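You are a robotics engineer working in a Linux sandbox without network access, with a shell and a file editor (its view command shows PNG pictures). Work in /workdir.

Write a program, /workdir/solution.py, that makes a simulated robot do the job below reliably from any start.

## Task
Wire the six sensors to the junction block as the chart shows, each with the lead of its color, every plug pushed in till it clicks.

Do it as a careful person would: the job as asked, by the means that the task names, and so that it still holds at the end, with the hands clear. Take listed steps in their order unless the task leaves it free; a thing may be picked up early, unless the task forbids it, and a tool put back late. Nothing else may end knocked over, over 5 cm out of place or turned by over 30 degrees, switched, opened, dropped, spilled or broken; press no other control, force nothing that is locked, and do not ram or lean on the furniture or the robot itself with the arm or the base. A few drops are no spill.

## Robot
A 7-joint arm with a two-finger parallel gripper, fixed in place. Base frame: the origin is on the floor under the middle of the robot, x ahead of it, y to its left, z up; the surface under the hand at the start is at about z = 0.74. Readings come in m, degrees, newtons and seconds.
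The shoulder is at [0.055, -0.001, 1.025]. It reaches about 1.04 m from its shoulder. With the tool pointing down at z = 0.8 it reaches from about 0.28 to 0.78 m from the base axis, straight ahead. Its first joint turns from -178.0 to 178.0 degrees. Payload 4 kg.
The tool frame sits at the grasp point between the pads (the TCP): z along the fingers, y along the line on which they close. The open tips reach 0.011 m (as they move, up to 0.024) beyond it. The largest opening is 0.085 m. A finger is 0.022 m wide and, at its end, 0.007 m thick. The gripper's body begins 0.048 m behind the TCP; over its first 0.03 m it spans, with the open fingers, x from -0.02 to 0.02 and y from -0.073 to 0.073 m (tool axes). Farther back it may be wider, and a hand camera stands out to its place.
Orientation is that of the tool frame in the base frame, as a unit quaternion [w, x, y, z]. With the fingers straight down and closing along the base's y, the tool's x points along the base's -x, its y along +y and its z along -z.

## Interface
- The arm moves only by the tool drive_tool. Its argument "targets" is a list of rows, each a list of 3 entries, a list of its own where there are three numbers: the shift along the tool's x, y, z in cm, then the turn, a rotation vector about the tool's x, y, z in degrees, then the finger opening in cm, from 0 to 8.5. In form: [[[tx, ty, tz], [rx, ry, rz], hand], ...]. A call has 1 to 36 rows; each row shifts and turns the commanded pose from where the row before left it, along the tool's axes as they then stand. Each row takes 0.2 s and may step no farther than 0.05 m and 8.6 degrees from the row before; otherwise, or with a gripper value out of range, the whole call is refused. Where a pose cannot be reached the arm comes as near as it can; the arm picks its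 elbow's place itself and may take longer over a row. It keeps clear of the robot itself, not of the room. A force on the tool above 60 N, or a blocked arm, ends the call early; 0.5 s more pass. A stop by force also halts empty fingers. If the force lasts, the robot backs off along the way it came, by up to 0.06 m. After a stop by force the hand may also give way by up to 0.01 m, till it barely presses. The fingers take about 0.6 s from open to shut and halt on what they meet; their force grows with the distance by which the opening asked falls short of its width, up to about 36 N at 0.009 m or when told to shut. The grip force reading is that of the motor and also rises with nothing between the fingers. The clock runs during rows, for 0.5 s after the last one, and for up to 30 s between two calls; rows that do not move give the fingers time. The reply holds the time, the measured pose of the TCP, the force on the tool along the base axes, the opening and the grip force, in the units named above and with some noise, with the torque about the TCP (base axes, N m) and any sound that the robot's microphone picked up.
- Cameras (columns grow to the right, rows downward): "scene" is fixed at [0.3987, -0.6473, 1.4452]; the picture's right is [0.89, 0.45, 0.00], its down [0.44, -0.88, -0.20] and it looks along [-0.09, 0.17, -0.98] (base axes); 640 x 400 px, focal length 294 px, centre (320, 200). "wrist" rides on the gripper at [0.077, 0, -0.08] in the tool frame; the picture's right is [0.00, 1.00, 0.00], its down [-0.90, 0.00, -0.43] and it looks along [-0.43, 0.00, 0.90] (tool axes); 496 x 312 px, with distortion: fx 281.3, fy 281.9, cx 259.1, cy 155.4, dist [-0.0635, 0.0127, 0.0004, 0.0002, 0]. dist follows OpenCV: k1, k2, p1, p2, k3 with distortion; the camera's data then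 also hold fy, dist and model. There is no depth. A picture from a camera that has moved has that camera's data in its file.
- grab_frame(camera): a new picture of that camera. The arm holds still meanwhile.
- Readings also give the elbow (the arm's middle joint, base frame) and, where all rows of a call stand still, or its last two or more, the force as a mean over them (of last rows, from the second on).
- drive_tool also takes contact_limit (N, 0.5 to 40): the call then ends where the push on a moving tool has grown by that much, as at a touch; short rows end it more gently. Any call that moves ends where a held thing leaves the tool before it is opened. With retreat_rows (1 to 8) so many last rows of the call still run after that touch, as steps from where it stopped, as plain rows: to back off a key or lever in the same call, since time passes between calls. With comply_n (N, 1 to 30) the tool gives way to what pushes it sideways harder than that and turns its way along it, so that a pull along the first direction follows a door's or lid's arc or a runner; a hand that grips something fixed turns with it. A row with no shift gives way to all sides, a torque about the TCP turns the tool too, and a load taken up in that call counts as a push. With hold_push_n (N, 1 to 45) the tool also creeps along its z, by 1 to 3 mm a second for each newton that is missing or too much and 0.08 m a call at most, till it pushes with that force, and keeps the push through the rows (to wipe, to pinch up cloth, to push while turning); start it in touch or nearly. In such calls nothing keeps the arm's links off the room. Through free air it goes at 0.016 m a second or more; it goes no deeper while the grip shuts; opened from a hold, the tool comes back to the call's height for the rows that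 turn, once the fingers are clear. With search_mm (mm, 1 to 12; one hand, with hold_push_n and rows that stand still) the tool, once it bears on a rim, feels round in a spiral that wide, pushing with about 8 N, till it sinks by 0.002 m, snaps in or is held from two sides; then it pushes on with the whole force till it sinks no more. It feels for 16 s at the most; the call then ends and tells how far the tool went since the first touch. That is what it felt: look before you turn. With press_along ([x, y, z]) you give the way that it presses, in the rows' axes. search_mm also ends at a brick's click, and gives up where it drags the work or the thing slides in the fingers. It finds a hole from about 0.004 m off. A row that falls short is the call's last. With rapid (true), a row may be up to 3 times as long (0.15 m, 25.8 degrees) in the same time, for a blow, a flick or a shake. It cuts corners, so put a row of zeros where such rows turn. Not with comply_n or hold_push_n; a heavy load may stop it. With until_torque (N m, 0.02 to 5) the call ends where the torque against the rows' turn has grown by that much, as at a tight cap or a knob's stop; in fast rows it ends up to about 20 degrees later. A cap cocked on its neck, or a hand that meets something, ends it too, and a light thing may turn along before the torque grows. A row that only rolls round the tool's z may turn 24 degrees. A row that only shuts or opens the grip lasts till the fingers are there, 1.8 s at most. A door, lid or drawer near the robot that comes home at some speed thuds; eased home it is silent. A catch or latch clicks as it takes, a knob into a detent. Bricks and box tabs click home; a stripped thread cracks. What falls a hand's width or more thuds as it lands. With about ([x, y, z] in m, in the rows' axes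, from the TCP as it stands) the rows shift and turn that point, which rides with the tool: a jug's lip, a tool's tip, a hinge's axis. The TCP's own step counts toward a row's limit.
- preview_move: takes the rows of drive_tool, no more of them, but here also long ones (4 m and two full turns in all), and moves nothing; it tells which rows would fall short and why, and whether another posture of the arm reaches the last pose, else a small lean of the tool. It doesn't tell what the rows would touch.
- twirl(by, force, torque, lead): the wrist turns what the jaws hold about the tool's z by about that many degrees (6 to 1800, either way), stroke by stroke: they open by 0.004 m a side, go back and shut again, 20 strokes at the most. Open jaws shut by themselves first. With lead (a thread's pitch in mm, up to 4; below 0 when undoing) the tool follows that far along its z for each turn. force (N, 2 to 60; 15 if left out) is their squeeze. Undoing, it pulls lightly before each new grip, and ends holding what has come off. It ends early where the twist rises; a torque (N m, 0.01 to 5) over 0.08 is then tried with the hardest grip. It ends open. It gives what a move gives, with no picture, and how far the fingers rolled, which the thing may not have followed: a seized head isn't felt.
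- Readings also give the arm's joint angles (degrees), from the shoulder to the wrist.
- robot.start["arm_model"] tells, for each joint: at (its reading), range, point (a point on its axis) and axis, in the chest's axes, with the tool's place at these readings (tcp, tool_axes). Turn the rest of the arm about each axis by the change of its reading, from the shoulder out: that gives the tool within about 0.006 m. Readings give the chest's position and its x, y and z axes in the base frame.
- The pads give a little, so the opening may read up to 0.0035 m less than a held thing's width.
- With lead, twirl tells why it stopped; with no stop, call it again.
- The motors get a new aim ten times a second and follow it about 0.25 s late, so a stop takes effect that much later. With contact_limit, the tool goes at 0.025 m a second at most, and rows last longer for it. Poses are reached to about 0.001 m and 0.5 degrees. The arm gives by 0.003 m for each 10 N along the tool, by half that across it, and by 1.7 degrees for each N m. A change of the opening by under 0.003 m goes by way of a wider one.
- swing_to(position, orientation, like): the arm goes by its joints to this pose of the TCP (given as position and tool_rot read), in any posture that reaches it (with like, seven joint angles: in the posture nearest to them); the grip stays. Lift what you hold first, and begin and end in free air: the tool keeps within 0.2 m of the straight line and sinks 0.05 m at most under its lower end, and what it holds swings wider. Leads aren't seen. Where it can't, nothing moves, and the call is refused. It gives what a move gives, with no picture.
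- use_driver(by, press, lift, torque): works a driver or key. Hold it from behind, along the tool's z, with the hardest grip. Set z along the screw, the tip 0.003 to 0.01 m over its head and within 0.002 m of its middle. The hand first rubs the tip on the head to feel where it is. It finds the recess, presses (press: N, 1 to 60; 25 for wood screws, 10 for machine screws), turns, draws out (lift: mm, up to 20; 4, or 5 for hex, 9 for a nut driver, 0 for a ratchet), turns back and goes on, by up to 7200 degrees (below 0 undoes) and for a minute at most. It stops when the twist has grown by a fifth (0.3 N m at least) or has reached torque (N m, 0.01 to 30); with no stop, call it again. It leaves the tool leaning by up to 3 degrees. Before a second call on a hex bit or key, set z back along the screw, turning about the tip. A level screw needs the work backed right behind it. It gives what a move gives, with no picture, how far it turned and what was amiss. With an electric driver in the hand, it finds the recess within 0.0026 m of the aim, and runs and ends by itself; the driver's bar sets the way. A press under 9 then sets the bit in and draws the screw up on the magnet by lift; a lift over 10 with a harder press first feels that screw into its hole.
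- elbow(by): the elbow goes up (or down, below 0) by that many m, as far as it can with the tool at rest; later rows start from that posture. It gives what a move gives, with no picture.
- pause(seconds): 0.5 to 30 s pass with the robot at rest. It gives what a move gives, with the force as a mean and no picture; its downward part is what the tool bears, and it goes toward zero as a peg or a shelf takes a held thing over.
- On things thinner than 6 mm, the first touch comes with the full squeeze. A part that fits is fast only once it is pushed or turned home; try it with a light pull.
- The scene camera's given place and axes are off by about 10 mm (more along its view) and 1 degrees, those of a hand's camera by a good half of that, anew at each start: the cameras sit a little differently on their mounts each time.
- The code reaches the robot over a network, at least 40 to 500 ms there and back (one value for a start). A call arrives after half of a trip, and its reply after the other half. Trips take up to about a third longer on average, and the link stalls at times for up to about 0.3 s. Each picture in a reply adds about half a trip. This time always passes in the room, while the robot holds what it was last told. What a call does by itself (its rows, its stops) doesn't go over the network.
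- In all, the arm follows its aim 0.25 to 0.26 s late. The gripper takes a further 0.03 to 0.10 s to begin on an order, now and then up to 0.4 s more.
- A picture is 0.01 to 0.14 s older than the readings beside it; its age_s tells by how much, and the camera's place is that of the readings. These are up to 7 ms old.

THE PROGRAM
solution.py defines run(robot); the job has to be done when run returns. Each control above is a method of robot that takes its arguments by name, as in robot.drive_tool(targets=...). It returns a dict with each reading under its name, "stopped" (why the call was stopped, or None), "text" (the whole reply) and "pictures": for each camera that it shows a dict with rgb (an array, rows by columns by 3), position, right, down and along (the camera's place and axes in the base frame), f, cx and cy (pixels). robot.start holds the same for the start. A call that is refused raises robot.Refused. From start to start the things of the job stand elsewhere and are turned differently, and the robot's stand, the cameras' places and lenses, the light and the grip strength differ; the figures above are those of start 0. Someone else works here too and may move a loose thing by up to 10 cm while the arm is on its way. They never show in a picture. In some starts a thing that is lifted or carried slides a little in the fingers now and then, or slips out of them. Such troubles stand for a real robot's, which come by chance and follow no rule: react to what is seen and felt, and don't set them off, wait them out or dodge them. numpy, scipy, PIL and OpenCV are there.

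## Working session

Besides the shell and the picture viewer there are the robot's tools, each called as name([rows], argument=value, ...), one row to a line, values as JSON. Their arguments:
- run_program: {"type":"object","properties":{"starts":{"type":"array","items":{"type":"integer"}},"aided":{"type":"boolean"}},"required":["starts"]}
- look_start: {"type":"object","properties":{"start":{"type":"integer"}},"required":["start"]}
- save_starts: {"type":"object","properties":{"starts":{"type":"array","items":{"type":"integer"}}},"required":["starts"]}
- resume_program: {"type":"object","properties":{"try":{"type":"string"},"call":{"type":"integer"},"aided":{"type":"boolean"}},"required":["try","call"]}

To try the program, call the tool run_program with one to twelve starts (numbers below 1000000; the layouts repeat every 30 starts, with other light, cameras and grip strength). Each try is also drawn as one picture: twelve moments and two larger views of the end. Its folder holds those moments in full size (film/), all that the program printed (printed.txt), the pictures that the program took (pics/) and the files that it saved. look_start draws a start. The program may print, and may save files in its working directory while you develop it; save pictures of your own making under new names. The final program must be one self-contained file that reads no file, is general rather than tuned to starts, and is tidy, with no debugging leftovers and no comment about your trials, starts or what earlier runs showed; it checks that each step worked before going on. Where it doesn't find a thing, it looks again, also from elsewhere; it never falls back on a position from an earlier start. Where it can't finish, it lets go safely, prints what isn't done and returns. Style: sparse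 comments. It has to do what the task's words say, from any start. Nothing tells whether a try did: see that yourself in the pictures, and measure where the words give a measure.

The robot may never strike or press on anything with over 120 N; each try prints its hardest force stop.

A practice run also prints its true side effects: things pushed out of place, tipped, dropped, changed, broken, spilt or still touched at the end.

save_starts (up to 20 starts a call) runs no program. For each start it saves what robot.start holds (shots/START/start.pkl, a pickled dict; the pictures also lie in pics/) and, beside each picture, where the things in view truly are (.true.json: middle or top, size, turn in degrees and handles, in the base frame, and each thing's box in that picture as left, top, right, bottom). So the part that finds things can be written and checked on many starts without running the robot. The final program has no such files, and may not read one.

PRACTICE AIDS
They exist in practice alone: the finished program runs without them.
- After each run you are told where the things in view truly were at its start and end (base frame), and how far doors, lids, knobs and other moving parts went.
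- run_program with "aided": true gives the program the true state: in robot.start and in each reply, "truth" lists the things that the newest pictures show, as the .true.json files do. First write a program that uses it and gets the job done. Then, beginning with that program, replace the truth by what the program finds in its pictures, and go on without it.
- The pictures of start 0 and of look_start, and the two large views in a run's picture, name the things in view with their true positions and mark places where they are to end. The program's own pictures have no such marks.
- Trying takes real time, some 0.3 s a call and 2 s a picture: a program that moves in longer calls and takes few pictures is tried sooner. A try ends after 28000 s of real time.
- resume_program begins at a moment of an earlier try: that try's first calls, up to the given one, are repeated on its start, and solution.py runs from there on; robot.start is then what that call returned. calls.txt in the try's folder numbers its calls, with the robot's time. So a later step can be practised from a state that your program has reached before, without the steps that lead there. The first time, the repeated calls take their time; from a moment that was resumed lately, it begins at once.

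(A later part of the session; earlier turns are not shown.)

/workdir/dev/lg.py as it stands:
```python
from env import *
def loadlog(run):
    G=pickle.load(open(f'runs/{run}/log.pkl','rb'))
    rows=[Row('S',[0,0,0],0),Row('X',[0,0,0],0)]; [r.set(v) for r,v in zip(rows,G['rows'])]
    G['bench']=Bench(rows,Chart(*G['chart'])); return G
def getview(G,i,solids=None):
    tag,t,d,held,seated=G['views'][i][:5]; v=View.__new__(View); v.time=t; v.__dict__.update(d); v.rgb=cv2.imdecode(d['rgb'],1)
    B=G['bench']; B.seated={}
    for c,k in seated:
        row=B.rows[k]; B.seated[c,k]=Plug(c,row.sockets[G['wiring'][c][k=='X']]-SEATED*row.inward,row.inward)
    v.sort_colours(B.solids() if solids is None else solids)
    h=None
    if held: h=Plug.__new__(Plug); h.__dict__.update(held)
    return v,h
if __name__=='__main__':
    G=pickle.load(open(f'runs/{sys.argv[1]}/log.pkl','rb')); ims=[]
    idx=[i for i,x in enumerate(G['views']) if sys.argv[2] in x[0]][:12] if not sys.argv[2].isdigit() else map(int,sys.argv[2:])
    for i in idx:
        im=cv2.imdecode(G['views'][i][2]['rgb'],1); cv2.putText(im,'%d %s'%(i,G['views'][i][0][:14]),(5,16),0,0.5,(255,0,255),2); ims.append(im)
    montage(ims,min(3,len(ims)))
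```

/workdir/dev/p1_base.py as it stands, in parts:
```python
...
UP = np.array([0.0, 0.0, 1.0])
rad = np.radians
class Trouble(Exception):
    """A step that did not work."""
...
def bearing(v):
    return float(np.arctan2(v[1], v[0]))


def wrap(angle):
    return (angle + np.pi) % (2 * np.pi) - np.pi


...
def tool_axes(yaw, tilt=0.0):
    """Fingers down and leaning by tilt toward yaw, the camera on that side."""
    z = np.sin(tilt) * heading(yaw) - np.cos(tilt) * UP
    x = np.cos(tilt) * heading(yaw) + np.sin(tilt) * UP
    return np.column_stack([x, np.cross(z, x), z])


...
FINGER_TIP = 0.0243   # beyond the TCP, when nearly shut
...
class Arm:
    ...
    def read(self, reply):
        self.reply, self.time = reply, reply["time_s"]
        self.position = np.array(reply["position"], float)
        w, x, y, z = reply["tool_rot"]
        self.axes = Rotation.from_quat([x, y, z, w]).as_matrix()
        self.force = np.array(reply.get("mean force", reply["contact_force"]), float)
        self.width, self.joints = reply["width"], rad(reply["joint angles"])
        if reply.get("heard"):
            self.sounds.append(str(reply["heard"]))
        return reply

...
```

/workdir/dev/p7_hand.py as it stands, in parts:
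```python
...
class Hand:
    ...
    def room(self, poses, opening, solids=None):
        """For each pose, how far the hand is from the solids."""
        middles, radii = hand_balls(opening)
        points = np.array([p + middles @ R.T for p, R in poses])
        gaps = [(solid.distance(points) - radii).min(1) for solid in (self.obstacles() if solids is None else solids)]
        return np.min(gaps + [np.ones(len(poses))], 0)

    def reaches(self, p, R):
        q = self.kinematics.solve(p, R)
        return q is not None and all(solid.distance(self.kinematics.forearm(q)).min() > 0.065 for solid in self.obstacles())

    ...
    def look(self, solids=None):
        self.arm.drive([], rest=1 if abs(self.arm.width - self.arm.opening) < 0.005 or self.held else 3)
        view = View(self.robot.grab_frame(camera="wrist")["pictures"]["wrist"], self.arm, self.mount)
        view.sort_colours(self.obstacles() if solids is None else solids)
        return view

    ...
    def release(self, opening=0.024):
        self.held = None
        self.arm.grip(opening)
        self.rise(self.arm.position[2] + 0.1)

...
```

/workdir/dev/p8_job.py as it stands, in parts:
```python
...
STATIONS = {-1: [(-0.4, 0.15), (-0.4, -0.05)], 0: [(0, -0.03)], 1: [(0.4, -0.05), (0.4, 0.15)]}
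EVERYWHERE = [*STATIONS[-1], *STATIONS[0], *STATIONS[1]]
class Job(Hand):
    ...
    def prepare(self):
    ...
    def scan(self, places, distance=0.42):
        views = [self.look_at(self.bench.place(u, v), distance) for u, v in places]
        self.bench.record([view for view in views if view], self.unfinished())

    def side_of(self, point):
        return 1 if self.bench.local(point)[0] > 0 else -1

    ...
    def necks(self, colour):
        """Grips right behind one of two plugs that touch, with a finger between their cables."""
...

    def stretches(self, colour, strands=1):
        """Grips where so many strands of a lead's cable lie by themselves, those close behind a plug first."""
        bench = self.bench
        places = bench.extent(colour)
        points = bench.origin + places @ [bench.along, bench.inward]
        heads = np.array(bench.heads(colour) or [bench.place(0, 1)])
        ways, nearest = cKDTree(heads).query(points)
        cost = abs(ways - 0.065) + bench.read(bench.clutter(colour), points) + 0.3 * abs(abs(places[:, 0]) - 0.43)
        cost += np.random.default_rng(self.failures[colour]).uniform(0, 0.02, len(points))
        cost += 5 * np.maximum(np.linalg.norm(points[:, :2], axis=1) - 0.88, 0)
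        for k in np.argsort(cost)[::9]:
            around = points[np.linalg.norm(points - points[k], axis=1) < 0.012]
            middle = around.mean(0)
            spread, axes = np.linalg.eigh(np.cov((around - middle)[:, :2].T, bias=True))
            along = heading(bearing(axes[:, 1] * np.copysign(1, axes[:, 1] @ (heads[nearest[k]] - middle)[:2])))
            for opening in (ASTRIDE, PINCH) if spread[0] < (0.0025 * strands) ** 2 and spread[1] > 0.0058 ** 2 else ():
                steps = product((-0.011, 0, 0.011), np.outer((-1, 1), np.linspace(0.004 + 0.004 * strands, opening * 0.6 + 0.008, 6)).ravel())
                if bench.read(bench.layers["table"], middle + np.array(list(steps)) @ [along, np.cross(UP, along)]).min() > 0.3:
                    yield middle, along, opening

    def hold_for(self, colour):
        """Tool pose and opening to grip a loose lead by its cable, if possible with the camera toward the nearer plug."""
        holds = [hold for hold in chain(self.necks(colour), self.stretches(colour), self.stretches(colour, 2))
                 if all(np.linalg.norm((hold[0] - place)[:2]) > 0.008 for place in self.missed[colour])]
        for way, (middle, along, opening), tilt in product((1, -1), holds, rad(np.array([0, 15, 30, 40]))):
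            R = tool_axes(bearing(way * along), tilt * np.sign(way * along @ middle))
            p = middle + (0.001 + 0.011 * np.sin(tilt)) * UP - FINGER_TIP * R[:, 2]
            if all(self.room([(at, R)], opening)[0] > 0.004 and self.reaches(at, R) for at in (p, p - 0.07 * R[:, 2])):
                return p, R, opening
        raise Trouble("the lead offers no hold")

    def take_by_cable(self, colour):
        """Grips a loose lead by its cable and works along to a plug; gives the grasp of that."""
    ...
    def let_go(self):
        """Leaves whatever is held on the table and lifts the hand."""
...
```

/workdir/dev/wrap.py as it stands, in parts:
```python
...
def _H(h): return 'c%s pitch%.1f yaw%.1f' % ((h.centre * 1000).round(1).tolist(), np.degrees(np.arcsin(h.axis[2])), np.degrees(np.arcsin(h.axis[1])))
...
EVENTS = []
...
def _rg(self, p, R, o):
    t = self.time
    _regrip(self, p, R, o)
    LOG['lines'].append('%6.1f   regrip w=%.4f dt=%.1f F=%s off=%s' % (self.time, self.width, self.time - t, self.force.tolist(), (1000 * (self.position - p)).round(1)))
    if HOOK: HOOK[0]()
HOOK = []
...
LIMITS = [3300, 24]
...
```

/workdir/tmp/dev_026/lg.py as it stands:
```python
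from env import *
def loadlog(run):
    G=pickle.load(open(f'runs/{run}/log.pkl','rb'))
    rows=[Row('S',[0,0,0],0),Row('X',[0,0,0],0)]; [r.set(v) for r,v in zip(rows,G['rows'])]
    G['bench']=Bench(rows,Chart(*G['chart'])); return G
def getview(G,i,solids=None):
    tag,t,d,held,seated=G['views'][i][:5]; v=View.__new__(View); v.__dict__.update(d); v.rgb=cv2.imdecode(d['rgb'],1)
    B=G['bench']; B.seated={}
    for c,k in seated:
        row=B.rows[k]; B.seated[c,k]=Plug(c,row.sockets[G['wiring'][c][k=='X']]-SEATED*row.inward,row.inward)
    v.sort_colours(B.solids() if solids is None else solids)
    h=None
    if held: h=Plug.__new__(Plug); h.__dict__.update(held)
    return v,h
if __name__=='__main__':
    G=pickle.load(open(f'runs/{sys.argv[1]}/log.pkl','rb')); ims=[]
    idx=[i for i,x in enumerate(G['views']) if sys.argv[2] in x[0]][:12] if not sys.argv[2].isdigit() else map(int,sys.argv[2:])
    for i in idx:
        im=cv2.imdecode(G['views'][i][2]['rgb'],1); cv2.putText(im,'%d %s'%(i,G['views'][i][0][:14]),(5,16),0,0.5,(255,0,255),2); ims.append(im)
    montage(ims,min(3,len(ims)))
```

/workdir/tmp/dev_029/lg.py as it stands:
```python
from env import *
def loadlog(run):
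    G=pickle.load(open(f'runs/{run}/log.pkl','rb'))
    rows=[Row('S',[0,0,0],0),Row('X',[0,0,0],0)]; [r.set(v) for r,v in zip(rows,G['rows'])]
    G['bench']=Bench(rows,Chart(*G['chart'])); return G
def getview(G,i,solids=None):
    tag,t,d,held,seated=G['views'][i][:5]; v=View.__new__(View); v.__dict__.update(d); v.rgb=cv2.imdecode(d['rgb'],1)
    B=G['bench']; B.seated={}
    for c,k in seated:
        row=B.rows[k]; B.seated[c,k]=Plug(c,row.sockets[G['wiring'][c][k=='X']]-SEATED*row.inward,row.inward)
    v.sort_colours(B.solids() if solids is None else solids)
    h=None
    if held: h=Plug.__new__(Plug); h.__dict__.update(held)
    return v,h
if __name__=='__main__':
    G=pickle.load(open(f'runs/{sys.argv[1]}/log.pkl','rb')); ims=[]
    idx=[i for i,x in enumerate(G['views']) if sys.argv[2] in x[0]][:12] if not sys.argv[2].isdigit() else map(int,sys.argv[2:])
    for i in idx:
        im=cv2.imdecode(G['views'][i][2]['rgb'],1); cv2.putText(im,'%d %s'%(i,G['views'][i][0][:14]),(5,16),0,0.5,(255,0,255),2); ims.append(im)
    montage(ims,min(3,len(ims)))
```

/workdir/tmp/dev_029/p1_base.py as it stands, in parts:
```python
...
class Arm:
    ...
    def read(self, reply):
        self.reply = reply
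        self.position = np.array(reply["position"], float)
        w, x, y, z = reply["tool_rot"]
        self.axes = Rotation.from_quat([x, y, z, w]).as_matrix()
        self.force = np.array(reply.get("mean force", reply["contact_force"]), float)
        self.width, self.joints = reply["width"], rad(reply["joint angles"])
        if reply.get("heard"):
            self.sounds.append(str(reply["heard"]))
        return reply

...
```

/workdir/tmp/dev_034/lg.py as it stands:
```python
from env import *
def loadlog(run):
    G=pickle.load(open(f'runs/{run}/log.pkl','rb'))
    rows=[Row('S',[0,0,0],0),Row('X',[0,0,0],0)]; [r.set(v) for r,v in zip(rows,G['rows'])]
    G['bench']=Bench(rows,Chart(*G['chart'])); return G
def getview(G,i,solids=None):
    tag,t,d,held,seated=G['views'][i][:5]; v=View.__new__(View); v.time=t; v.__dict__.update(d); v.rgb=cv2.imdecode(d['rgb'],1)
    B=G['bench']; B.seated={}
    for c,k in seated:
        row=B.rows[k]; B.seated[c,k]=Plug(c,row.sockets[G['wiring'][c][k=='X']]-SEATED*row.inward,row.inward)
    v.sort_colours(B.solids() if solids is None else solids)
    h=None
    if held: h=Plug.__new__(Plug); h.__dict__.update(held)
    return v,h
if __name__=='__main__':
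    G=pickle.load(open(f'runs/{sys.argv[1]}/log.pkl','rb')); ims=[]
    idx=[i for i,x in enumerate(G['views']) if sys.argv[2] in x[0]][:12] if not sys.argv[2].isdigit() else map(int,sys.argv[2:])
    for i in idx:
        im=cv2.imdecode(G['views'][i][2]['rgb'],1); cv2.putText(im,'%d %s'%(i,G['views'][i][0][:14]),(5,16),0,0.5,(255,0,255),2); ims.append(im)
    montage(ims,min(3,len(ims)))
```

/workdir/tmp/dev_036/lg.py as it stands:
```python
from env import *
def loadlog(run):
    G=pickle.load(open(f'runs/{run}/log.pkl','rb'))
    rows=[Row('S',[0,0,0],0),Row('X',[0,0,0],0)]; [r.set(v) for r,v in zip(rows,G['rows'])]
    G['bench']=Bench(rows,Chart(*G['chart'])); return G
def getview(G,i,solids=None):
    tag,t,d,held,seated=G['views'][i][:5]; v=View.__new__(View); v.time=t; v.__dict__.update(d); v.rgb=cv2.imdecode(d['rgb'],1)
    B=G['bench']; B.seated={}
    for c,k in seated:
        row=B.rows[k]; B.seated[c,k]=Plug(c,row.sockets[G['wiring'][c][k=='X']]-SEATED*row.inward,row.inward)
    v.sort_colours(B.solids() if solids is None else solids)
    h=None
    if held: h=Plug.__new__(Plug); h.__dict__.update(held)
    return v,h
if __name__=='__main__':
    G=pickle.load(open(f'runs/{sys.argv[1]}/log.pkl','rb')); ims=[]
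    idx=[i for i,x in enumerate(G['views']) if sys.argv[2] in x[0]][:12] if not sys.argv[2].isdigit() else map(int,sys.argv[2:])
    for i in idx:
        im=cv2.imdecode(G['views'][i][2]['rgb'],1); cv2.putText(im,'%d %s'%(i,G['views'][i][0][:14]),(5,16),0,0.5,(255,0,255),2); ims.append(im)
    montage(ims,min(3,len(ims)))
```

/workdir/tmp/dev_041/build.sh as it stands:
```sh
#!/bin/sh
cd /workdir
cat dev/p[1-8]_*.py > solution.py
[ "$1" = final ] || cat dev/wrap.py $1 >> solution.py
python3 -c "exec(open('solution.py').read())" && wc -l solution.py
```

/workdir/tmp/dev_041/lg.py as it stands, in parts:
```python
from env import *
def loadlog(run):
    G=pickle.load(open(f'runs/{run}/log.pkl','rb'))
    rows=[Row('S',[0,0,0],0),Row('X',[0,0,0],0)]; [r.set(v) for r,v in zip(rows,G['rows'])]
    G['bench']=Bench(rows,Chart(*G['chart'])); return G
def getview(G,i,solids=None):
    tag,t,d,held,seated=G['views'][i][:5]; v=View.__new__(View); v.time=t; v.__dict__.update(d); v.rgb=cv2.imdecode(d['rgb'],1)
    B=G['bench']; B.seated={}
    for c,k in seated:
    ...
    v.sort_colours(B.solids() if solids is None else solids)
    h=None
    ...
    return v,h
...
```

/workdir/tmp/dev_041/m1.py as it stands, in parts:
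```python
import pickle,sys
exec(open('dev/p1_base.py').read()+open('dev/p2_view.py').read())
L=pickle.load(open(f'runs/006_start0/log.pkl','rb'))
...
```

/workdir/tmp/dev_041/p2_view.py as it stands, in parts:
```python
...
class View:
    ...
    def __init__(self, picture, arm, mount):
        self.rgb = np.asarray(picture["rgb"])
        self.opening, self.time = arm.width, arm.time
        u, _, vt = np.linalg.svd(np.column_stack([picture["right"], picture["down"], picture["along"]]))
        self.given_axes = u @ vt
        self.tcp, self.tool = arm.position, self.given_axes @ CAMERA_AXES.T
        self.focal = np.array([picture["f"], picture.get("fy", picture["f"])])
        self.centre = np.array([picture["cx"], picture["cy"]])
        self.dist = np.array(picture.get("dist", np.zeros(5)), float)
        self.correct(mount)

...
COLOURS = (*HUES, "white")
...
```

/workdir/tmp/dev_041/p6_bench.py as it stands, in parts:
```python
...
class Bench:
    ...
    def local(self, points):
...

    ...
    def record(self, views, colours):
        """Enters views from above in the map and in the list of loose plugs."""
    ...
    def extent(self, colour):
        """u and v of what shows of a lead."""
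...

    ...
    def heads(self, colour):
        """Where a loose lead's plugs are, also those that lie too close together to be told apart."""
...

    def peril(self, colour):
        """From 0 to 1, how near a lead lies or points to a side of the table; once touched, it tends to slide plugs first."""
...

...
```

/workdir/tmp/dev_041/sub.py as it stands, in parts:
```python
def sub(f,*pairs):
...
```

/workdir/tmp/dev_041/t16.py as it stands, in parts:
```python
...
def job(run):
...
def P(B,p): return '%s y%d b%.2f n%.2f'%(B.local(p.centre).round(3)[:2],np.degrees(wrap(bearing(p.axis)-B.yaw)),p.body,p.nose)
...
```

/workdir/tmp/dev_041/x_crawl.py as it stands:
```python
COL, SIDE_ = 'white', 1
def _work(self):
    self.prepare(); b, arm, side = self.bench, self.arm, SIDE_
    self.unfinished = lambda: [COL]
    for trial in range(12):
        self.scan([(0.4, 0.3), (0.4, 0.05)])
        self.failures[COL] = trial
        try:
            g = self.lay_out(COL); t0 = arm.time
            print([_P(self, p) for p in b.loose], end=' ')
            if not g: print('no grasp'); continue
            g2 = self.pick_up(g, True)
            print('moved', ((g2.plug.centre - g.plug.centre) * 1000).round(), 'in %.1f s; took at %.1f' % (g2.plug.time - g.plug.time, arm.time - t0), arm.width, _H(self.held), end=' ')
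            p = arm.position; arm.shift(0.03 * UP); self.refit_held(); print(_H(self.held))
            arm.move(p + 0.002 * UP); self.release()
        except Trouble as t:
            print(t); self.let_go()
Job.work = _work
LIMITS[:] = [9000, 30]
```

```bash
cd /workdir/dev; python3 - <<'EOF'
from sub import sub
sub('p1_base.py', '''        self.reply, self.time = reply, reply["time_s"]''', '''        self.reply = reply''')
sub('p2_view.py', '''        self.opening, self.time = arm.width, arm.time''', '''        self.opening = arm.width''')
sub('wrap.py', "    t = self.time\n", "    t = self.reply['time_s']\n", "(self.time, self.width, self.time - t,", "(self.reply['time_s'], self.width, self.reply['time_s'] - t,")
sub('p8_job.py',
('''        holds = [hold for hold in chain(''', '''        raise Trouble("the lead offers no hold")'''),
'''        for holds in (chain(self.necks(colour), self.stretches(colour, 1)), self.stretches(colour, 2)):
            untried = [hold for hold in holds if all(np.linalg.norm((hold[0] - place)[:2]) > 0.008 for place in self.missed[colour])]
            for way, (middle, along, opening), tilt in product((1, -1), untried, rad(np.array([0, 15, 30, 40]))):
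                R = tool_axes(bearing(way * along), tilt * np.sign(way * along @ middle))
                p = middle + (0.001 + 0.011 * np.sin(tilt)) * UP - FINGER_TIP * R[:, 2]
                if all(self.room([(at, R)], opening)[0] > 0.004 and self.reaches(at, R) for at in (p, p - 0.07 * R[:, 2])):
                    return p, R, opening
''',
'def stretches(self, colour, strands=1)', 'def stretches(self, colour, strands)')
open('x_walk.py','w').write('''
def _work(self):
    self.prepare()
    HOOK.append(lambda: self.look([]))
    order = list(np.random.default_rng(int(self.robot.start['joint angles'][0] * 10) % 1000 + int(abs(self.bench.origin[0]) * 1000)).permutation(COLOURS))
    self.scan(EVERYWHERE)
    for n, colour in enumerate(order):
        colour = str(colour)
        if self.arm.reply['time_s'] > 440: break
        try:
            FLIP[0] = n % 3 == 2
            side = self.side_of(self.bench.origin + np.mean(self.bench.extent(colour), 0) @ [self.bench.along, self.bench.inward])
            self.scan(STATIONS[side])
            g = self.take_by_cable(colour)
            EVENTS.append('%d:OK %s %s %s' % (self.arm.reply['time_s'], colour, _H(self.held), 'wrongway' * FLIP[0]))
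            self.release()
        except Trouble:
            self.let_go()
FLIP = [0]
_str = Job.stretches
def _st(self, c, n):
    for m, a, o in _str(self, c, n):
        yield m, -a if FLIP[0] else a, o
Job.stretches = _st
Job.work = _work
LIMITS[:] = [620, 30]
''')
EOF
cd ..; dev/build.sh dev/x_walk.py; cat > dev/t22.py <<'EOF'
from t16 import *
import time
for spec in sys.argv[1:]:
    run,col,*idx=spec.split(',')
    G,J=job(run); B=J.bench
    B.record([getview(G,int(i))[0] for i in idx],[col]); t=time.time()
    try:
        p,R,o=J.hold_for(col); r=(B.local(p).round(3), round(np.degrees(wrap(bearing(R[:,0])-B.yaw))), round(np.degrees(np.arcsin(R[2,0]))), o)
    except Trouble as e: r=e
    print(spec,[P(B,p) for p in B.loose],[B.local(h).round(3)[:2] for h in B.heads(col)],'peril',B.peril(col),r,round(time.time()-t,1))
EOF
grep "   view" runs/041_start217/log.txt | awk '$1>1540 && $1<1595' | cut -c1-50;  python3 dev/t22.py 041_start217,blue,146,147,148 041_start217,blue,116 041_start210,red,32,33 041_start224,red,83 041_start214,red,127 041_start217,orange,92
```

```text
1950 solution.py
1545.2    view 140 scan/search [16, 22, -24, 86, 1
1548.9    view 141 scan/search [41, -1, -6, 112, 5
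1553.7    view 142 scan/search [-9, -19, 0, 126, -
1558.3    view 143 scan/search [-52, 9, 2, 102, -5
1561.7    view 144 scan/search [-42, 27, -4, 75, 1
1572.7    view 145 scan/search [39, 18, -23, 118, 
1576.6    view 146 scan/search [28, 33, -22, 91, 2
1582.0    view 147 scan/search [14, -1, -28, 139, 
1590.2    view 148 scan/search [27, 18, 0, 114, 3,
1594.1    view 149 scan/advance [32, 20, -2, 87, 3
041_start217,blue,146,147,148 ['[-0.315 -0.018] y-115 b0.91 n0.88'] [array([-0.315, -0.018]), array([-0.317, -0.02 ])] peril 0.4934239615507938 (array([-0.381, -0.017,  0.025]), -95, 0, 0.026) 0.4
041_start217,blue,116 ['[-0.192  0.297] y-82 b0.92 n0.00'] [array([-0.191,  0.298])] peril 0.0 (array([-0.367,  0.308,  0.028]), -120, -30, 0.026) 2.9
041_start210,red,32,33 [] [array([-0.603,  0.142])] peril 0.0 (array([-0.505,  0.141,  0.028]), 50, 30, 0.026) 0.2
041_start224,red,83 [] [] peril 0.0 (array([-0.373,  0.203,  0.027]), -37, 15, 0.014) 0.2
041_start214,red,127 ['[-0.471  0.355] y6 b0.95 n0.78'] [array([-0.471,  0.355]), array([-0.479,  0.355])] peril 0.344201892815265 (array([-0.457,  0.264,  0.028]), 11, 30, 0.014) 0.2
041_start217,orange,92 ['[0.582 0.265] y-62 b0.95 n0.85', '[0.588 0.24 ] y-47 b0.95 n0.85'] [array([0.582, 0.265]), array([0.588, 0.24 ]), array([0.587, 0.248])] peril 1.0 (array([0.547, 0.212, 0.028]), -55, 30, 0.014) 0.2
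```

run_program(starts=[240,241,242,243,244,247,251,254])

```text
start 240: the program ran to its end; ended at 535 s after 373 calls; force stops 0; side effects: none; picture: runs/042_start240/film.png
truly, at the start (base frame, m): yellow lead middle [0.111, -0.444, 0.743]; yellow plug middle [0.2, -0.544, 0.747], turned -148.0 degrees; yellow plug middle [0.162, -0.568, 0.747], turned -148.0 degrees; green lead middle [0.76, 0.114, 0.743]; green plug middle [0.882, 0.057, 0.747], turned -125.0 degrees; green plug middle [0.856, 0.02, 0.747], turned -125.0 degrees; orange lead middle [0.079, -0.726, 0.743]; orange plug middle [0.196, -0.791, 0.747], turned -128.0 degrees; orange plug middle [0.168, -0.826, 0.747], turned -128.0 degrees; blue lead middle [0.661, -0.066, 0.743]; blue plug middle [0.747, -0.162, 0.747], turned -138.0 degrees; blue plug middle [0.714, -0.192, 0.747], turned -138.0 degrees; red lead middle [0.714, 0.06, 0.743]; red plug middle [0.83, -0.008, 0.747], turned -130.0 degrees; red plug middle [0.801, -0.043, 0.747], turned -130.0 degrees; white lead middle [0.109, -0.542, 0.743]
truly, at the end (base frame, m): yellow lead middle [0.12, -0.432, 0.743]; yellow plug middle [0.216, -0.528, 0.747], turned -140.0 degrees; yellow plug middle [0.199, -0.533, 0.747], turned -136.0 degrees; orange lead middle [0.024, -0.714, 0.661]; orange plug middle [0.175, -0.656, 0.748], turned 22.0 degrees; white lead middle [0.133, -0.518, 0.743]; white plug middle [0.232, -0.611, 0.747], turned -149.0 degrees; white plug middle [0.215, -0.613, 0.748], turned -146.0 degrees
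Not wired: the yellow, green, orange, blue, red, white lead
cpu 43 views 93  529.6  ['116:drag white', '144:lower', '285:work_along:no plug came into the fingers', '300:drag red', '328:lower', '375:OK red c[-4.0, -0.4, 18.3] pitch-2.5 yaw-0.2 ', '390:drag orange', '430:lower', '529:OK orange c[2.7, -0.0, 18.4] pitch-1.0 yaw-0.1 wrongway']

start 241: the program ran to its end; ended at 486 s after 340 calls; force stops 0; side effects: none; picture: runs/042_start241/film.png
truly, at the start (base frame, m): yellow lead middle [0.12, -0.505, 0.744]; yellow plug middle [0.246, -0.553, 0.747], turned -138.0 degrees; yellow plug middle [0.213, -0.583, 0.747], turned -138.0 degrees; green lead middle [0.791, 0.005, 0.743]; green plug middle [0.904, -0.067, 0.747], turned -132.0 degrees; green plug middle [0.874, -0.1, 0.747], turned -132.0 degrees; orange lead middle [0.145, -0.711, 0.743]; orange plug middle [0.255, -0.787, 0.747], turned -134.0 degrees; orange plug middle [0.224, -0.819, 0.747], turned -134.0 degrees; blue lead middle [0.668, -0.117, 0.744]; blue plug middle [0.692, -0.251, 0.747], turned -177.0 degrees; blue plug middle [0.649, -0.247, 0.747], turned -177.0 degrees; red lead middle [0.72, -0.071, 0.744]; red plug middle [0.832, -0.126, 0.747], turned -133.0 degrees; red plug middle [0.823, -0.166, 0.747], turned -128.0 degrees; white lead middle [-0.013, -0.514, 0.743]
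truly, at the end (base frame, m): yellow lead middle [0.182, -0.668, 0.747]; yellow plug middle [0.305, -0.721, 0.747], turned -140.0 degrees; yellow plug middle [0.286, -0.729, 0.747], turned -122.0 degrees; green lead middle [0.791, 0.005, 0.743]; green plug middle [0.904, -0.067, 0.747], turned -132.0 degrees; green plug middle [0.874, -0.1, 0.747], turned -132.0 degrees; orange lead middle [0.212, -0.697, 0.745]; orange plug middle [0.326, -0.797, 0.747], turned -136.0 degrees; orange plug middle [0.285, -0.771, 0.749], turned -130.0 degrees; blue lead middle [0.668, -0.117, 0.744]; blue plug middle [0.692, -0.251, 0.747], turned -177.0 degrees; blue plug middle [0.649, -0.247, 0.747], turned -177.0 degrees; red lead middle [0.72, -0.071, 0.744]; red plug middle [0.832, -0.126, 0.747], turned -133.0 degrees; red plug middle [0.823, -0.166, 0.747], turned -128.0 degrees; white lead middle [-0.003, -0.536, 0.743]
Not wired: the yellow, green, orange, blue, red, white lead
cpu 42 views 83  480.1  ['115:drag orange', '140:lower', '269:work_along:no plug came into the fingers', '283:drag yellow', '315:lower', '480:work_along:no plug came into the fingers']

start 242: the program ran to its end; ended at 589 s after 354 calls; force stops 0; side effects: none; picture: runs/042_start242/film.png
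truly, at the start (base frame, m): yellow lead middle [0.484, -0.331, 0.785]; yellow plug middle [0.582, -0.364, 0.747], turned -104.0 degrees; yellow plug middle [0.571, -0.408, 0.748], turned -104.0 degrees; green lead middle [0.414, 0.453, 0.743]; green plug middle [0.548, 0.457, 0.747], turned -98.0 degrees; green plug middle [0.542, 0.412, 0.747], turned -98.0 degrees; orange lead middle [0.384, -0.585, 0.743]; orange plug middle [0.515, -0.612, 0.747], turned -111.0 degrees; orange plug middle [0.499, -0.654, 0.747], turned -111.0 degrees; blue lead middle [0.59, 0.225, 0.743]; blue plug middle [0.724, 0.211, 0.747], turned -106.0 degrees; blue plug middle [0.712, 0.167, 0.747], turned -106.0 degrees; red lead middle [0.616, 0.361, 0.743]; red plug middle [0.75, 0.333, 0.747], turned -124.0 degrees; red plug middle [0.725, 0.296, 0.747], turned -124.0 degrees; white lead middle [0.457, -0.5, 0.743]
truly, at the end (base frame, m): yellow lead middle [0.547, -0.348, 0.774]; yellow plug middle [0.63, -0.343, 0.747], turned -78.0 degrees; yellow plug middle [0.681, -0.335, 0.747], turned -111.0 degrees; green lead middle [0.414, 0.453, 0.743]; green plug middle [0.548, 0.457, 0.747], turned -98.0 degrees; green plug middle [0.542, 0.412, 0.747], turned -98.0 degrees; orange lead middle [0.384, -0.585, 0.743]; orange plug middle [0.515, -0.612, 0.747], turned -111.0 degrees; orange plug middle [0.499, -0.654, 0.747], turned -111.0 degrees; blue lead middle [0.592, 0.216, 0.743]; blue plug middle [0.728, 0.201, 0.747], turned -102.0 degrees; blue plug middle [0.712, 0.167, 0.747], turned -104.0 degrees; red lead middle [0.625, 0.197, 0.745]; red plug middle [0.777, 0.198, 0.747], turned -110.0 degrees; red plug middle [0.687, 0.066, 0.747], turned -154.0 degrees; white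 lead middle [0.457, -0.5, 0.743]
Not wired: the yellow, green, orange, blue, red, white lead
cpu 46 views 86  581.4  ['160:drag yellow', '196:lower', '365:work_along:no plug came into the fingers', '380:drag red', '417:lower', '581:work_along:no plug came into the fingers']

start 243: the program ran to its end; ended at 620 s after 388 calls; force stops 0; side effects: cw yellow lead is still touched; cw white lead is still touched; picture: runs/042_start243/film.png
truly, at the start (base frame, m): yellow lead middle [0.045, -0.501, 0.743]; yellow plug middle [0.146, -0.589, 0.747], turned -141.0 degrees; yellow plug middle [0.111, -0.617, 0.747], turned -141.0 degrees; green lead middle [0.781, 0.07, 0.74]; green plug middle [0.84, -0.05, 0.747], turned -163.0 degrees; green plug middle [0.797, -0.063, 0.747], turned -163.0 degrees; orange lead middle [0.032, -0.787, 0.743]; orange plug middle [0.162, -0.818, 0.747], turned -113.0 degrees; orange plug middle [0.144, -0.86, 0.747], turned -113.0 degrees; blue lead middle [0.582, -0.115, 0.743]; blue plug middle [0.675, -0.211, 0.747], turned -146.0 degrees; blue plug middle [0.638, -0.237, 0.747], turned -146.0 degrees; red lead middle [0.656, -0.006, 0.743]; red plug middle [0.75, -0.101, 0.747], turned -145.0 degrees; red plug middle [0.713, -0.127, 0.747], turned -145.0 degrees; white lead middle [0.05, -0.617, 0.743]
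truly, at the end (base frame, m): yellow lead middle [0.284, -0.549, 0.745]; yellow plug middle [0.343, -0.654, 0.748], turned 33.0 degrees; yellow plug middle [0.325, -0.658, 0.747], turned 21.0 degrees; green lead middle [0.781, 0.07, 0.74]; green plug middle [0.84, -0.05, 0.747], turned -163.0 degrees; green plug middle [0.797, -0.063, 0.747], turned -163.0 degrees; orange lead middle [0.036, -0.784, 0.743]; orange plug middle [0.165, -0.822, 0.747], turned -119.0 degrees; orange plug middle [0.144, -0.86, 0.747], turned -113.0 degrees; blue lead middle [0.622, -0.182, 0.744]; blue plug middle [0.485, -0.273, 0.747], turned 143.0 degrees; red lead middle [0.512, -0.335, 0.744]; red plug middle [0.69, -0.195, 0.748], turned -55.0 degrees; white lead middle [0.256, -0.613, 0.744]; white plug middle [0.322, -0.713, 0.747], turned -170.0 degrees; white plug middle [0.247, -0.768, 0.747], turned -174.0 degrees
ABORTED
cpu 49 views 94  620.2  ['125:drag white', '125:hold_for:the lead offers no hold', '136:drag blue', '169:lower', '193:OK blue c[2.3, -0.2, 18.8] pitch1.2 yaw0.2 ', '202:drag red', '234:lower', '379:work_along:no plug came into the fingers', '396:drag yellow', '444:lower']

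start 244: the program ran to its end; ended at 510 s after 260 calls; force stops 0; side effects: none; picture: runs/042_start244/film.png
truly, at the start (base frame, m): yellow lead middle [0.099, -0.56, 0.744]; yellow plug middle [0.221, -0.59, 0.747], turned -150.0 degrees; yellow plug middle [0.182, -0.612, 0.747], turned -150.0 degrees; green lead middle [0.743, -0.093, 0.745]; green plug middle [0.83, -0.194, 0.747], turned -151.0 degrees; green plug middle [0.79, -0.216, 0.747], turned -151.0 degrees; orange lead middle [0.094, -0.744, 0.743]; orange plug middle [0.192, -0.835, 0.747], turned -143.0 degrees; orange plug middle [0.156, -0.862, 0.747], turned -143.0 degrees; blue lead middle [0.609, -0.203, 0.743]; blue plug middle [0.664, -0.316, 0.747], turned -149.0 degrees; blue plug middle [0.625, -0.339, 0.747], turned -149.0 degrees; red lead middle [0.73, 0.011, 0.743]; red plug middle [0.78, -0.113, 0.747], turned -167.0 degrees; red plug middle [0.736, -0.123, 0.747], turned -167.0 degrees; white lead middle [0.206, -0.637, 0.745]
truly, at the end (base frame, m): yellow lead middle [0.104, -0.572, 0.744]; yellow plug middle [0.205, -0.646, 0.747], turned -175.0 degrees; yellow plug middle [0.175, -0.65, 0.747], turned -159.0 degrees; green lead middle [0.743, -0.093, 0.745]; green plug middle [0.83, -0.194, 0.747], turned -151.0 degrees; green plug middle [0.79, -0.216, 0.747], turned -151.0 degrees; orange lead middle [0.151, -0.753, 0.743]; orange plug middle [0.29, -0.725, 0.747], turned -102.0 degrees; orange plug middle [0.256, -0.863, 0.747], turned -125.0 degrees; blue lead middle [0.609, -0.203, 0.743]; blue plug middle [0.664, -0.316, 0.747], turned -149.0 degrees; blue plug middle [0.625, -0.339, 0.747], turned -149.0 degrees; red lead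 middle [0.73, 0.011, 0.743]; red plug middle [0.78, -0.113, 0.747], turned -167.0 degrees; red plug middle [0.736, -0.123, 0.747], turned -167.0 degrees; white lead middle [0.343, -0.614, 0.745]
Not wired: the yellow, green, orange, blue, red, white lead
cpu 48 views 65  500.8  ['172:drag white', '233:lower', '273:OK white c[-0.4, 0.4, 18.5] pitch-0.7 yaw0.2 ', '286:drag orange', '318:lower', '500:work_along:no plug came into the fingers']

start 247: the program ran to its end; ended at 561 s after 340 calls; force stops 0; side effects: none; picture: runs/042_start247/film.png
truly, at the start (base frame, m): yellow lead middle [0.53, -0.368, 0.743]; yellow plug middle [0.663, -0.34, 0.747], turned -93.0 degrees; yellow plug middle [0.661, -0.385, 0.747], turned -93.0 degrees; green lead middle [0.379, 0.429, 0.745]; green plug middle [0.494, 0.5, 0.747], turned -68.0 degrees; green plug middle [0.509, 0.457, 0.749], turned -67.0 degrees; orange lead middle [0.618, -0.541, 0.743]; orange plug middle [0.75, -0.515, 0.747], turned -114.0 degrees; orange plug middle [0.732, -0.556, 0.747], turned -114.0 degrees; blue lead middle [0.555, 0.291, 0.743]; blue plug middle [0.687, 0.269, 0.747], turned -109.0 degrees; blue plug middle [0.672, 0.226, 0.747], turned -109.0 degrees; red lead middle [0.472, 0.42, 0.743]; red plug middle [0.608, 0.431, 0.747], turned -93.0 degrees; red plug middle [0.599, 0.387, 0.747], turned -90.0 degrees; white lead middle [0.519, -0.5, 0.743]
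truly, at the end (base frame, m): yellow lead middle [0.53, -0.368, 0.743]; yellow plug middle [0.663, -0.34, 0.747], turned -93.0 degrees; yellow plug middle [0.661, -0.385, 0.747], turned -93.0 degrees; green lead middle [0.69, 0.52, 0.681]; green plug middle [0.792, 0.382, 0.748], turned -56.0 degrees; orange lead middle [0.618, -0.541, 0.743]; orange plug middle [0.75, -0.515, 0.747], turned -114.0 degrees; orange plug middle [0.732, -0.556, 0.747], turned -114.0 degrees; blue lead middle [0.65, 0.203, 0.743]; blue plug middle [0.751, 0.195, 0.748], turned -105.0 degrees; blue plug middle [0.792, 0.153, 0.748], turned -106.0 degrees; red lead middle [0.627, 0.438, 0.743]; red plug middle [0.743, 0.495, 0.747], turned -76.0 degrees; red plug middle [0.756, 0.477, 0.748], turned -64.0 degrees; white lead middle [0.519, -0.5, 0.743]; white plug middle [0.65, -0.473, 0.747], turned -88.0 degrees
Not wired: the yellow, green, orange, blue, red, white lead
cpu 39 views 82  552.8  ['131:drag green', '168:lower', '328:work_along:no plug came into the fingers', '340:drag blue', '373:lower', '552:work_along:no plug came into the fingers']

start 251: the program ran to its end; ended at 621 s after 338 calls; force stops 0; side effects: cw blue lead is still touched; picture: runs/042_start251/film.png
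truly, at the start (base frame, m): yellow lead middle [0.112, -0.577, 0.744]; yellow plug middle [0.24, -0.568, 0.747], turned -134.0 degrees; yellow plug middle [0.208, -0.6, 0.747], turned -134.0 degrees; green lead middle [0.793, -0.104, 0.743]; green plug middle [0.842, -0.229, 0.747], turned -168.0 degrees; green plug middle [0.798, -0.238, 0.747], turned -167.0 degrees; orange lead middle [0.068, -0.774, 0.743]; orange plug middle [0.191, -0.827, 0.747], turned -123.0 degrees; orange plug middle [0.167, -0.865, 0.747], turned -123.0 degrees; blue lead middle [0.593, -0.111, 0.743]; blue plug middle [0.712, -0.174, 0.747], turned -128.0 degrees; blue plug middle [0.684, -0.21, 0.747], turned -128.0 degrees; red lead middle [0.701, 0.005, 0.743]; red plug middle [0.781, -0.103, 0.748], turned -153.0 degrees; red plug middle [0.74, -0.123, 0.747], turned -153.0 degrees; white lead middle [0.149, -0.718, 0.743]
truly, at the end (base frame, m): yellow lead middle [0.112, -0.577, 0.744]; yellow plug middle [0.24, -0.568, 0.747], turned -134.0 degrees; yellow plug middle [0.208, -0.6, 0.747], turned -134.0 degrees; green lead middle [0.826, -0.109, 0.743]; green plug middle [0.851, -0.236, 0.747], turned -178.0 degrees; green plug middle [0.835, -0.244, 0.747], turned -172.0 degrees; orange lead middle [0.168, -0.742, 0.745]; orange plug middle [0.327, -0.712, 0.748], turned -104.0 degrees; orange plug middle [0.193, -0.914, 0.748], turned -162.0 degrees; blue lead middle [0.686, -0.165, 0.745]; blue plug middle [0.815, -0.152, 0.751], turned 111.0 degrees; blue plug middle [0.702, -0.049, 0.747], turned -154.0 degrees; red lead middle [0.679, -0.072, 0.743]; red plug middle [0.831, -0.121, 0.748], turned -135.0 degrees; white lead middle [0.238, -0.676, 0.743]; white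 plug middle [0.369, -0.667, 0.747], turned -96.0 degrees
ABORTED
cpu 47 views 81  620.8  ['143:drag orange', '176:lower', '181:work_along:no plug came into the fingers', '198:drag red', '231:lower', '408:work_along:no plug came into the fingers', '422:drag blue', '470:lower']

start 254: the program ran to its end; ended at 621 s after 342 calls; force stops 0; side effects: cw orange lead is still touched; cw white lead is still touched; picture: runs/042_start254/film.png
truly, at the start (base frame, m): yellow lead middle [0.317, -0.56, 0.743]; yellow plug middle [0.386, -0.677, 0.747], turned -171.0 degrees; yellow plug middle [0.342, -0.683, 0.747], turned -171.0 degrees; green lead middle [0.728, -0.082, 0.746]; green plug middle [0.866, -0.081, 0.747], turned -99.0 degrees; green plug middle [0.851, -0.127, 0.748], turned -95.0 degrees; orange lead middle [0.124, -0.693, 0.743]; orange plug middle [0.232, -0.772, 0.747], turned -136.0 degrees; orange plug middle [0.2, -0.803, 0.747], turned -136.0 degrees; blue lead middle [0.645, -0.136, 0.743]; blue plug middle [0.756, -0.214, 0.747], turned -132.0 degrees; blue plug middle [0.728, -0.237, 0.747], turned -134.0 degrees; red lead middle [0.713, -0.068, 0.743]; red plug middle [0.816, -0.152, 0.748], turned -139.0 degrees; red plug middle [0.784, -0.182, 0.747], turned -137.0 degrees; white lead middle [0.083, -0.615, 0.744]
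truly, at the end (base frame, m): yellow lead middle [0.317, -0.56, 0.743]; yellow plug middle [0.386, -0.677, 0.747], turned -171.0 degrees; yellow plug middle [0.342, -0.683, 0.747], turned -171.0 degrees; green lead middle [0.738, -0.07, 0.744]; green plug middle [0.872, -0.082, 0.747], turned -106.0 degrees; green plug middle [0.856, -0.138, 0.747], turned -108.0 degrees; orange lead middle [0.114, -0.638, 0.748]; orange plug middle [0.253, -0.609, 0.747], turned -87.0 degrees; orange plug middle [0.231, -0.677, 0.748], turned -83.0 degrees; blue lead middle [0.634, -0.093, 0.743]; blue plug middle [0.747, -0.178, 0.747], turned -111.0 degrees; blue plug middle [0.67, -0.215, 0.747], turned -148.0 degrees; red lead middle [0.702, -0.067, 0.745]; red plug middle [0.821, -0.149, 0.748], turned -134.0 degrees; red plug middle [0.719, -0.205, 0.749], turned -175.0 degrees; white lead middle [0.087, -0.697, 0.748]
ABORTED
cpu 48 views 85  621.1  ['140:drag red', '169:lower', '352:work_along:no plug came into the fingers', '371:drag orange', '401:lower', '420:OK orange c[4.1, 0.1, 19.7] pitch13.8 yaw0.1 ', '431:drag white', '471:lower']
```

```bash
cd /workdir; for r in 240 241 242 244 247; do echo == $r; grep "regrip\|lowered\|refit\|TROUBLE\| hold" runs/042_start$r/log.txt | awk '{ if ($2=="regrip") printf "%s ", substr($3,6,3); else print "\n" $0 }' | cut -c1-220 | grep -v '^$'; done; grep "regrip\|view" runs/042_start241/log.txt | sed -n '18,30p' | cut -c1-120; python3 dev/lg.py 042_start241 15 16 17 18 19 20 22 24 28
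```

```text
== 240
 116.3  hold [0.439, 0.037, 0.025] yaw -14 0.026
 121.5  hold [0.438, 0.035, 0.025] yaw -12 0.026
 144.7  lowered white[0.36, 0.14, 0.007] y-22 p0 b0.00 n0.00 hand [0.359, 0.14, 0.027] 0.0035
033 035 032 032 032 039 039 039 031 031 031 031 031 031 031 031 035 035 035 035 035 034 037 031 031 031 031 031 031 031 031 
 285.3 !! TROUBLE in work_along no plug came into the fingers | None | w 0.0031 [0.359, 0.129, 0.027] 
 300.0  hold [-0.429, 0.053, 0.025] yaw 9 0.026
 305.5  hold [-0.429, 0.053, 0.025] yaw 9 0.026
 328.1  lowered red[-0.38, 0.08, 0.007] y10 p0 b0.00 n0.00 hand [-0.38, 0.08, 0.028] 0.0033
040 035 035 130 
 345.3    view 55 refit_held/work_along [-5, 66, -1, 48, 1, 66, -30]
 345.3  refit c[21.4, 0.5, 19.2] pitch1.5 yaw2.2 0.013
155 
 351.4    view 57 refit_held/work_along [-5, 65, -1, 48, 1, 66, -30]
 351.4  refit c[11.4, 0.0, 19.2] pitch2.2 yaw-0.9 0.0155
155 
 357.4    view 59 refit_held/work_along [-5, 66, 0, 48, 1, 66, -30]
 357.4  refit c[16.3, 0.5, 19.2] pitch1.7 yaw1.1 0.0155
155 
 363.9    view 61 refit_held/work_along [-5, 65, -2, 48, 2, 66, -30]
 363.9  refit c[-10.1, -0.2, 18.6] pitch-3.2 yaw-0.5 0.0155
155 
 369.5    view 63 refit_held/work_along [-5, 66, -2, 47, 2, 67, -30]
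 369.5  refit c[-4.4, -0.1, 18.7] pitch-2.5 yaw-0.2 0.0155
155 
 375.6    view 65 refit_held/work_along [-5, 65, -2, 49, 2, 65, -31]
 375.6  refit c[-4.0, -0.4, 18.3] pitch-2.5 yaw-0.2 0.0155
 390.6  hold [0.529, 0.146, 0.027] yaw -176 0.026
 396.1  hold [0.529, 0.147, 0.027] yaw -175 0.026
 430.8  lowered orange[0.42, 0.1, 0.007] y30 p0 b0.00 n0.00 hand [0.417, 0.105, 0.027] 0.0036
036 031 031 025 040 027 031 029 034 023 027 040 036 041 034 030 030 030 030 036 147 
 524.2    view 90 refit_held/work_along [-78, 61, 2, 57, -2, 61, 67]
 524.2  refit c[9.5, 0.5, 18.9] pitch1.4 yaw-0.1 0.0147
151 
 529.6    view 92 refit_held/work_along [-78, 61, 2, 58, -2, 60, 67]
 529.6  refit c[2.7, -0.0, 18.4] pitch-1.0 yaw-0.1 0.0151
== 241
 115.5  hold [0.426, 0.185, 0.027] yaw 0 0.026
 120.8  hold [0.427, 0.185, 0.027] yaw -1 0.026
 140.5  lowered orange[0.32, 0.14, 0.007] y6 p0 b0.00 n0.00 hand [0.32, 0.135, 0.029] 0.0026
035 035 036 042 042 038 041 036 036 039 039 039 039 036 036 036 036 020 028 037 037 037 041 036 039 030 037 037 030 033 037 
 269.6 !! TROUBLE in work_along no plug came into the fingers | None | w 0.0037 [0.321, 0.139, 0.025] 
 283.0  hold [0.341, -0.043, 0.025] yaw 34 0.014
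 288.1  hold [0.343, -0.046, 0.025] yaw 34 0.026
 315.9  lowered yellow[0.4, 0.16, 0.007] y31 p0 b0.00 n0.00 hand [0.399, 0.159, 0.029] 0.0036
036 041 041 041 034 034 034 034 034 034 043 036 037 064 044 037 037 037 061 052 042 039 057 074 073 065 063 052 038 064 042 
 480.1 !! TROUBLE in work_along no plug came into the fingers | None | w 0.0042 [0.401, 0.161, 0.026] 
== 242
 160.5  hold [0.3, 0.065, 0.025] yaw -14 0.026
 166.4  hold [0.228, -0.06, 0.027] yaw -50 0.026
 166.4  hold [0.228, -0.06, 0.027] yaw -50 0.026
 171.6  hold [0.301, 0.068, 0.025] yaw -15 0.026
 196.4  lowered yellow[0.22, 0.16, 0.007] y-56 p0 b0.00 n0.00 hand [0.22, 0.16, 0.026] 0.0099
081 068 068 068 068 075 072 068 068 069 069 069 069 069 067 067 074 081 081 070 070 070 070 070 070 070 070 070 077 077 077 
 365.5 !! TROUBLE in work_along no plug came into the fingers | None | w 0.0077 [0.22, 0.16, 0.027] 
 380.0  hold [-0.431, 0.188, 0.025] yaw -14 0.026
 388.1  hold [-0.43, 0.189, 0.025] yaw -14 0.026
 417.0  lowered red[-0.22, 0.16, 0.007] y-19 p0 b0.00 n0.00 hand [-0.22, 0.159, 0.025] 0.0035
035 035 035 035 035 026 036 036 036 036 036 036 036 028 036 036 040 022 035 035 035 035 035 035 035 041 033 037 037 037 037 
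 581.4 !! TROUBLE in work_along no plug came into the fingers | None | w 0.0037 [-0.222, 0.159, 0.026] 
== 244
 172.2  hold [0.359, 0.155, 0.025] yaw -15 0.026
 178.5  hold [0.359, 0.154, 0.025] yaw -15 0.026
 233.1  lowered white[-0.02, 0.16, 0.007] y61 p0 b0.00 n0.00 hand [-0.022, 0.161, 0.026] 0.0037
031 031 094 149 
 257.8    view 25 refit_held/work_along [-56, 56, -16, 72, 17, 54, 53]
 257.8  refit c[-6.3, 0.5, 18.1] pitch-2.0 yaw0.3 0.0149
147 
 265.3    view 27 refit_held/work_along [-55, 57, -16, 72, 17, 54, 53]
 265.3  refit c[-8.8, 0.3, 18.1] pitch-2.4 yaw0.3 0.0147
150 
 273.1    view 29 refit_held/work_along [-55, 56, -16, 72, 16, 54, 53]
 273.1  refit c[-0.4, 0.4, 18.5] pitch-0.7 yaw0.2 0.015
 286.3  hold [0.443, 0.175, 0.027] yaw -9 0.026
 292.7  hold [0.444, 0.175, 0.027] yaw -9 0.026
 318.2  lowered orange[0.34, 0.18, 0.007] y2 p0 b0.00 n0.00 hand [0.34, 0.174, 0.029] 0.0034
025 035 096 158 
 342.0    view 37 refit_held/work_along [-82, 67, -6, 46, 0, 60, 38]
 342.0  refit c[19.3, -1.9, 23.2] pitch10.3 yaw-1.9 0.0158
099 089 032 032 036 036 036 036 036 036 033 033 036 036 036 036 025 032 037 033 037 035 036 029 029 028 034 
 500.8 !! TROUBLE in work_along no plug came into the fingers | None | w 0.0034 [0.34, 0.176, 0.027] 
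== 247
 131.3  hold [-0.442, -0.12, 0.025] yaw 21 0.026
 138.2  hold [-0.441, -0.121, 0.025] yaw 20 0.026
 168.7  lowered green[-0.4, 0.18, 0.007] y28 p0 b0.00 n0.00 hand [-0.399, 0.179, 0.027] 0.0036
041 041 036 036 038 033 039 020 038 038 038 023 041 041 041 035 035 020 034 034 023 039 039 032 018 043 021 040 024 041 033 
 328.1 !! TROUBLE in work_along no plug came into the fingers | None | w 0.0033 [-0.4, 0.18, 0.027] 
 340.3  hold [-0.342, 0.147, 0.025] yaw -19 0.026
 347.7  hold [-0.343, 0.145, 0.025] yaw -18 0.026
 373.0  lowered blue[-0.26, 0.16, 0.007] y-11 p0 b0.00 n0.00 hand [-0.26, 0.16, 0.029] 0.0034
054 077 063 067 067 067 067 056 063 072 068 062 073 059 062 062 047 074 057 057 080 059 059 067 046 071 064 059 041 052 052 
 552.8 !! TROUBLE in work_along no plug came into the fingers | None | w 0.0052 [-0.267, 0.157, 0.027] 
 120.8    view 17 scan/take_by_cable [-80, 47, 0, 74, -4, 35, 9]
 143.0   regrip w=0.0035 dt=2.5 F=[-0.14, -0.28, 0.98] off=[ 0.3 -1.1  0.4]
 143.7    view 18 <lambda>/_rg/work_along [-75, 63, -4, 55, 4, 63, 33]
 146.8   regrip w=0.0035 dt=1.8 F=[0.2, -0.12, 0.52] off=[-0.4 -1.1  1.1]
 147.6    view 19 <lambda>/_rg/work_along [-75, 63, -4, 55, 4, 63, 33]
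 151.0   regrip w=0.0036 dt=2.1 F=[-0.8, -1.49, 2.12] off=[-1.  -1.4 -1.9]
 151.8    view 20 <lambda>/_rg/work_along [-76, 63, -6, 55, 6, 63, 32]
 155.4   regrip w=0.0042 dt=2.2 F=[-0.17, 0.19, 0.15] off=[ 2.  -0.9 -1.7]
 156.2    view 21 <lambda>/_rg/work_along [-76, 63, -5, 54, 5, 63, 32]
 160.0   regrip w=0.0042 dt=2.5 F=[0.02, 0.31, 0.02] off=[-0.7  0.1  0.5]
 160.8    view 22 <lambda>/_rg/work_along [-76, 63, -5, 54, 5, 64, 32]
 164.3   regrip w=0.0038 dt=2.2 F=[-0.45, -0.14, 0.21] off=[-0.1  0.7 -0.2]
 165.1    view 23 <lambda>/_rg/work_along [-76, 63, -5, 55, 5, 63, 33]
```

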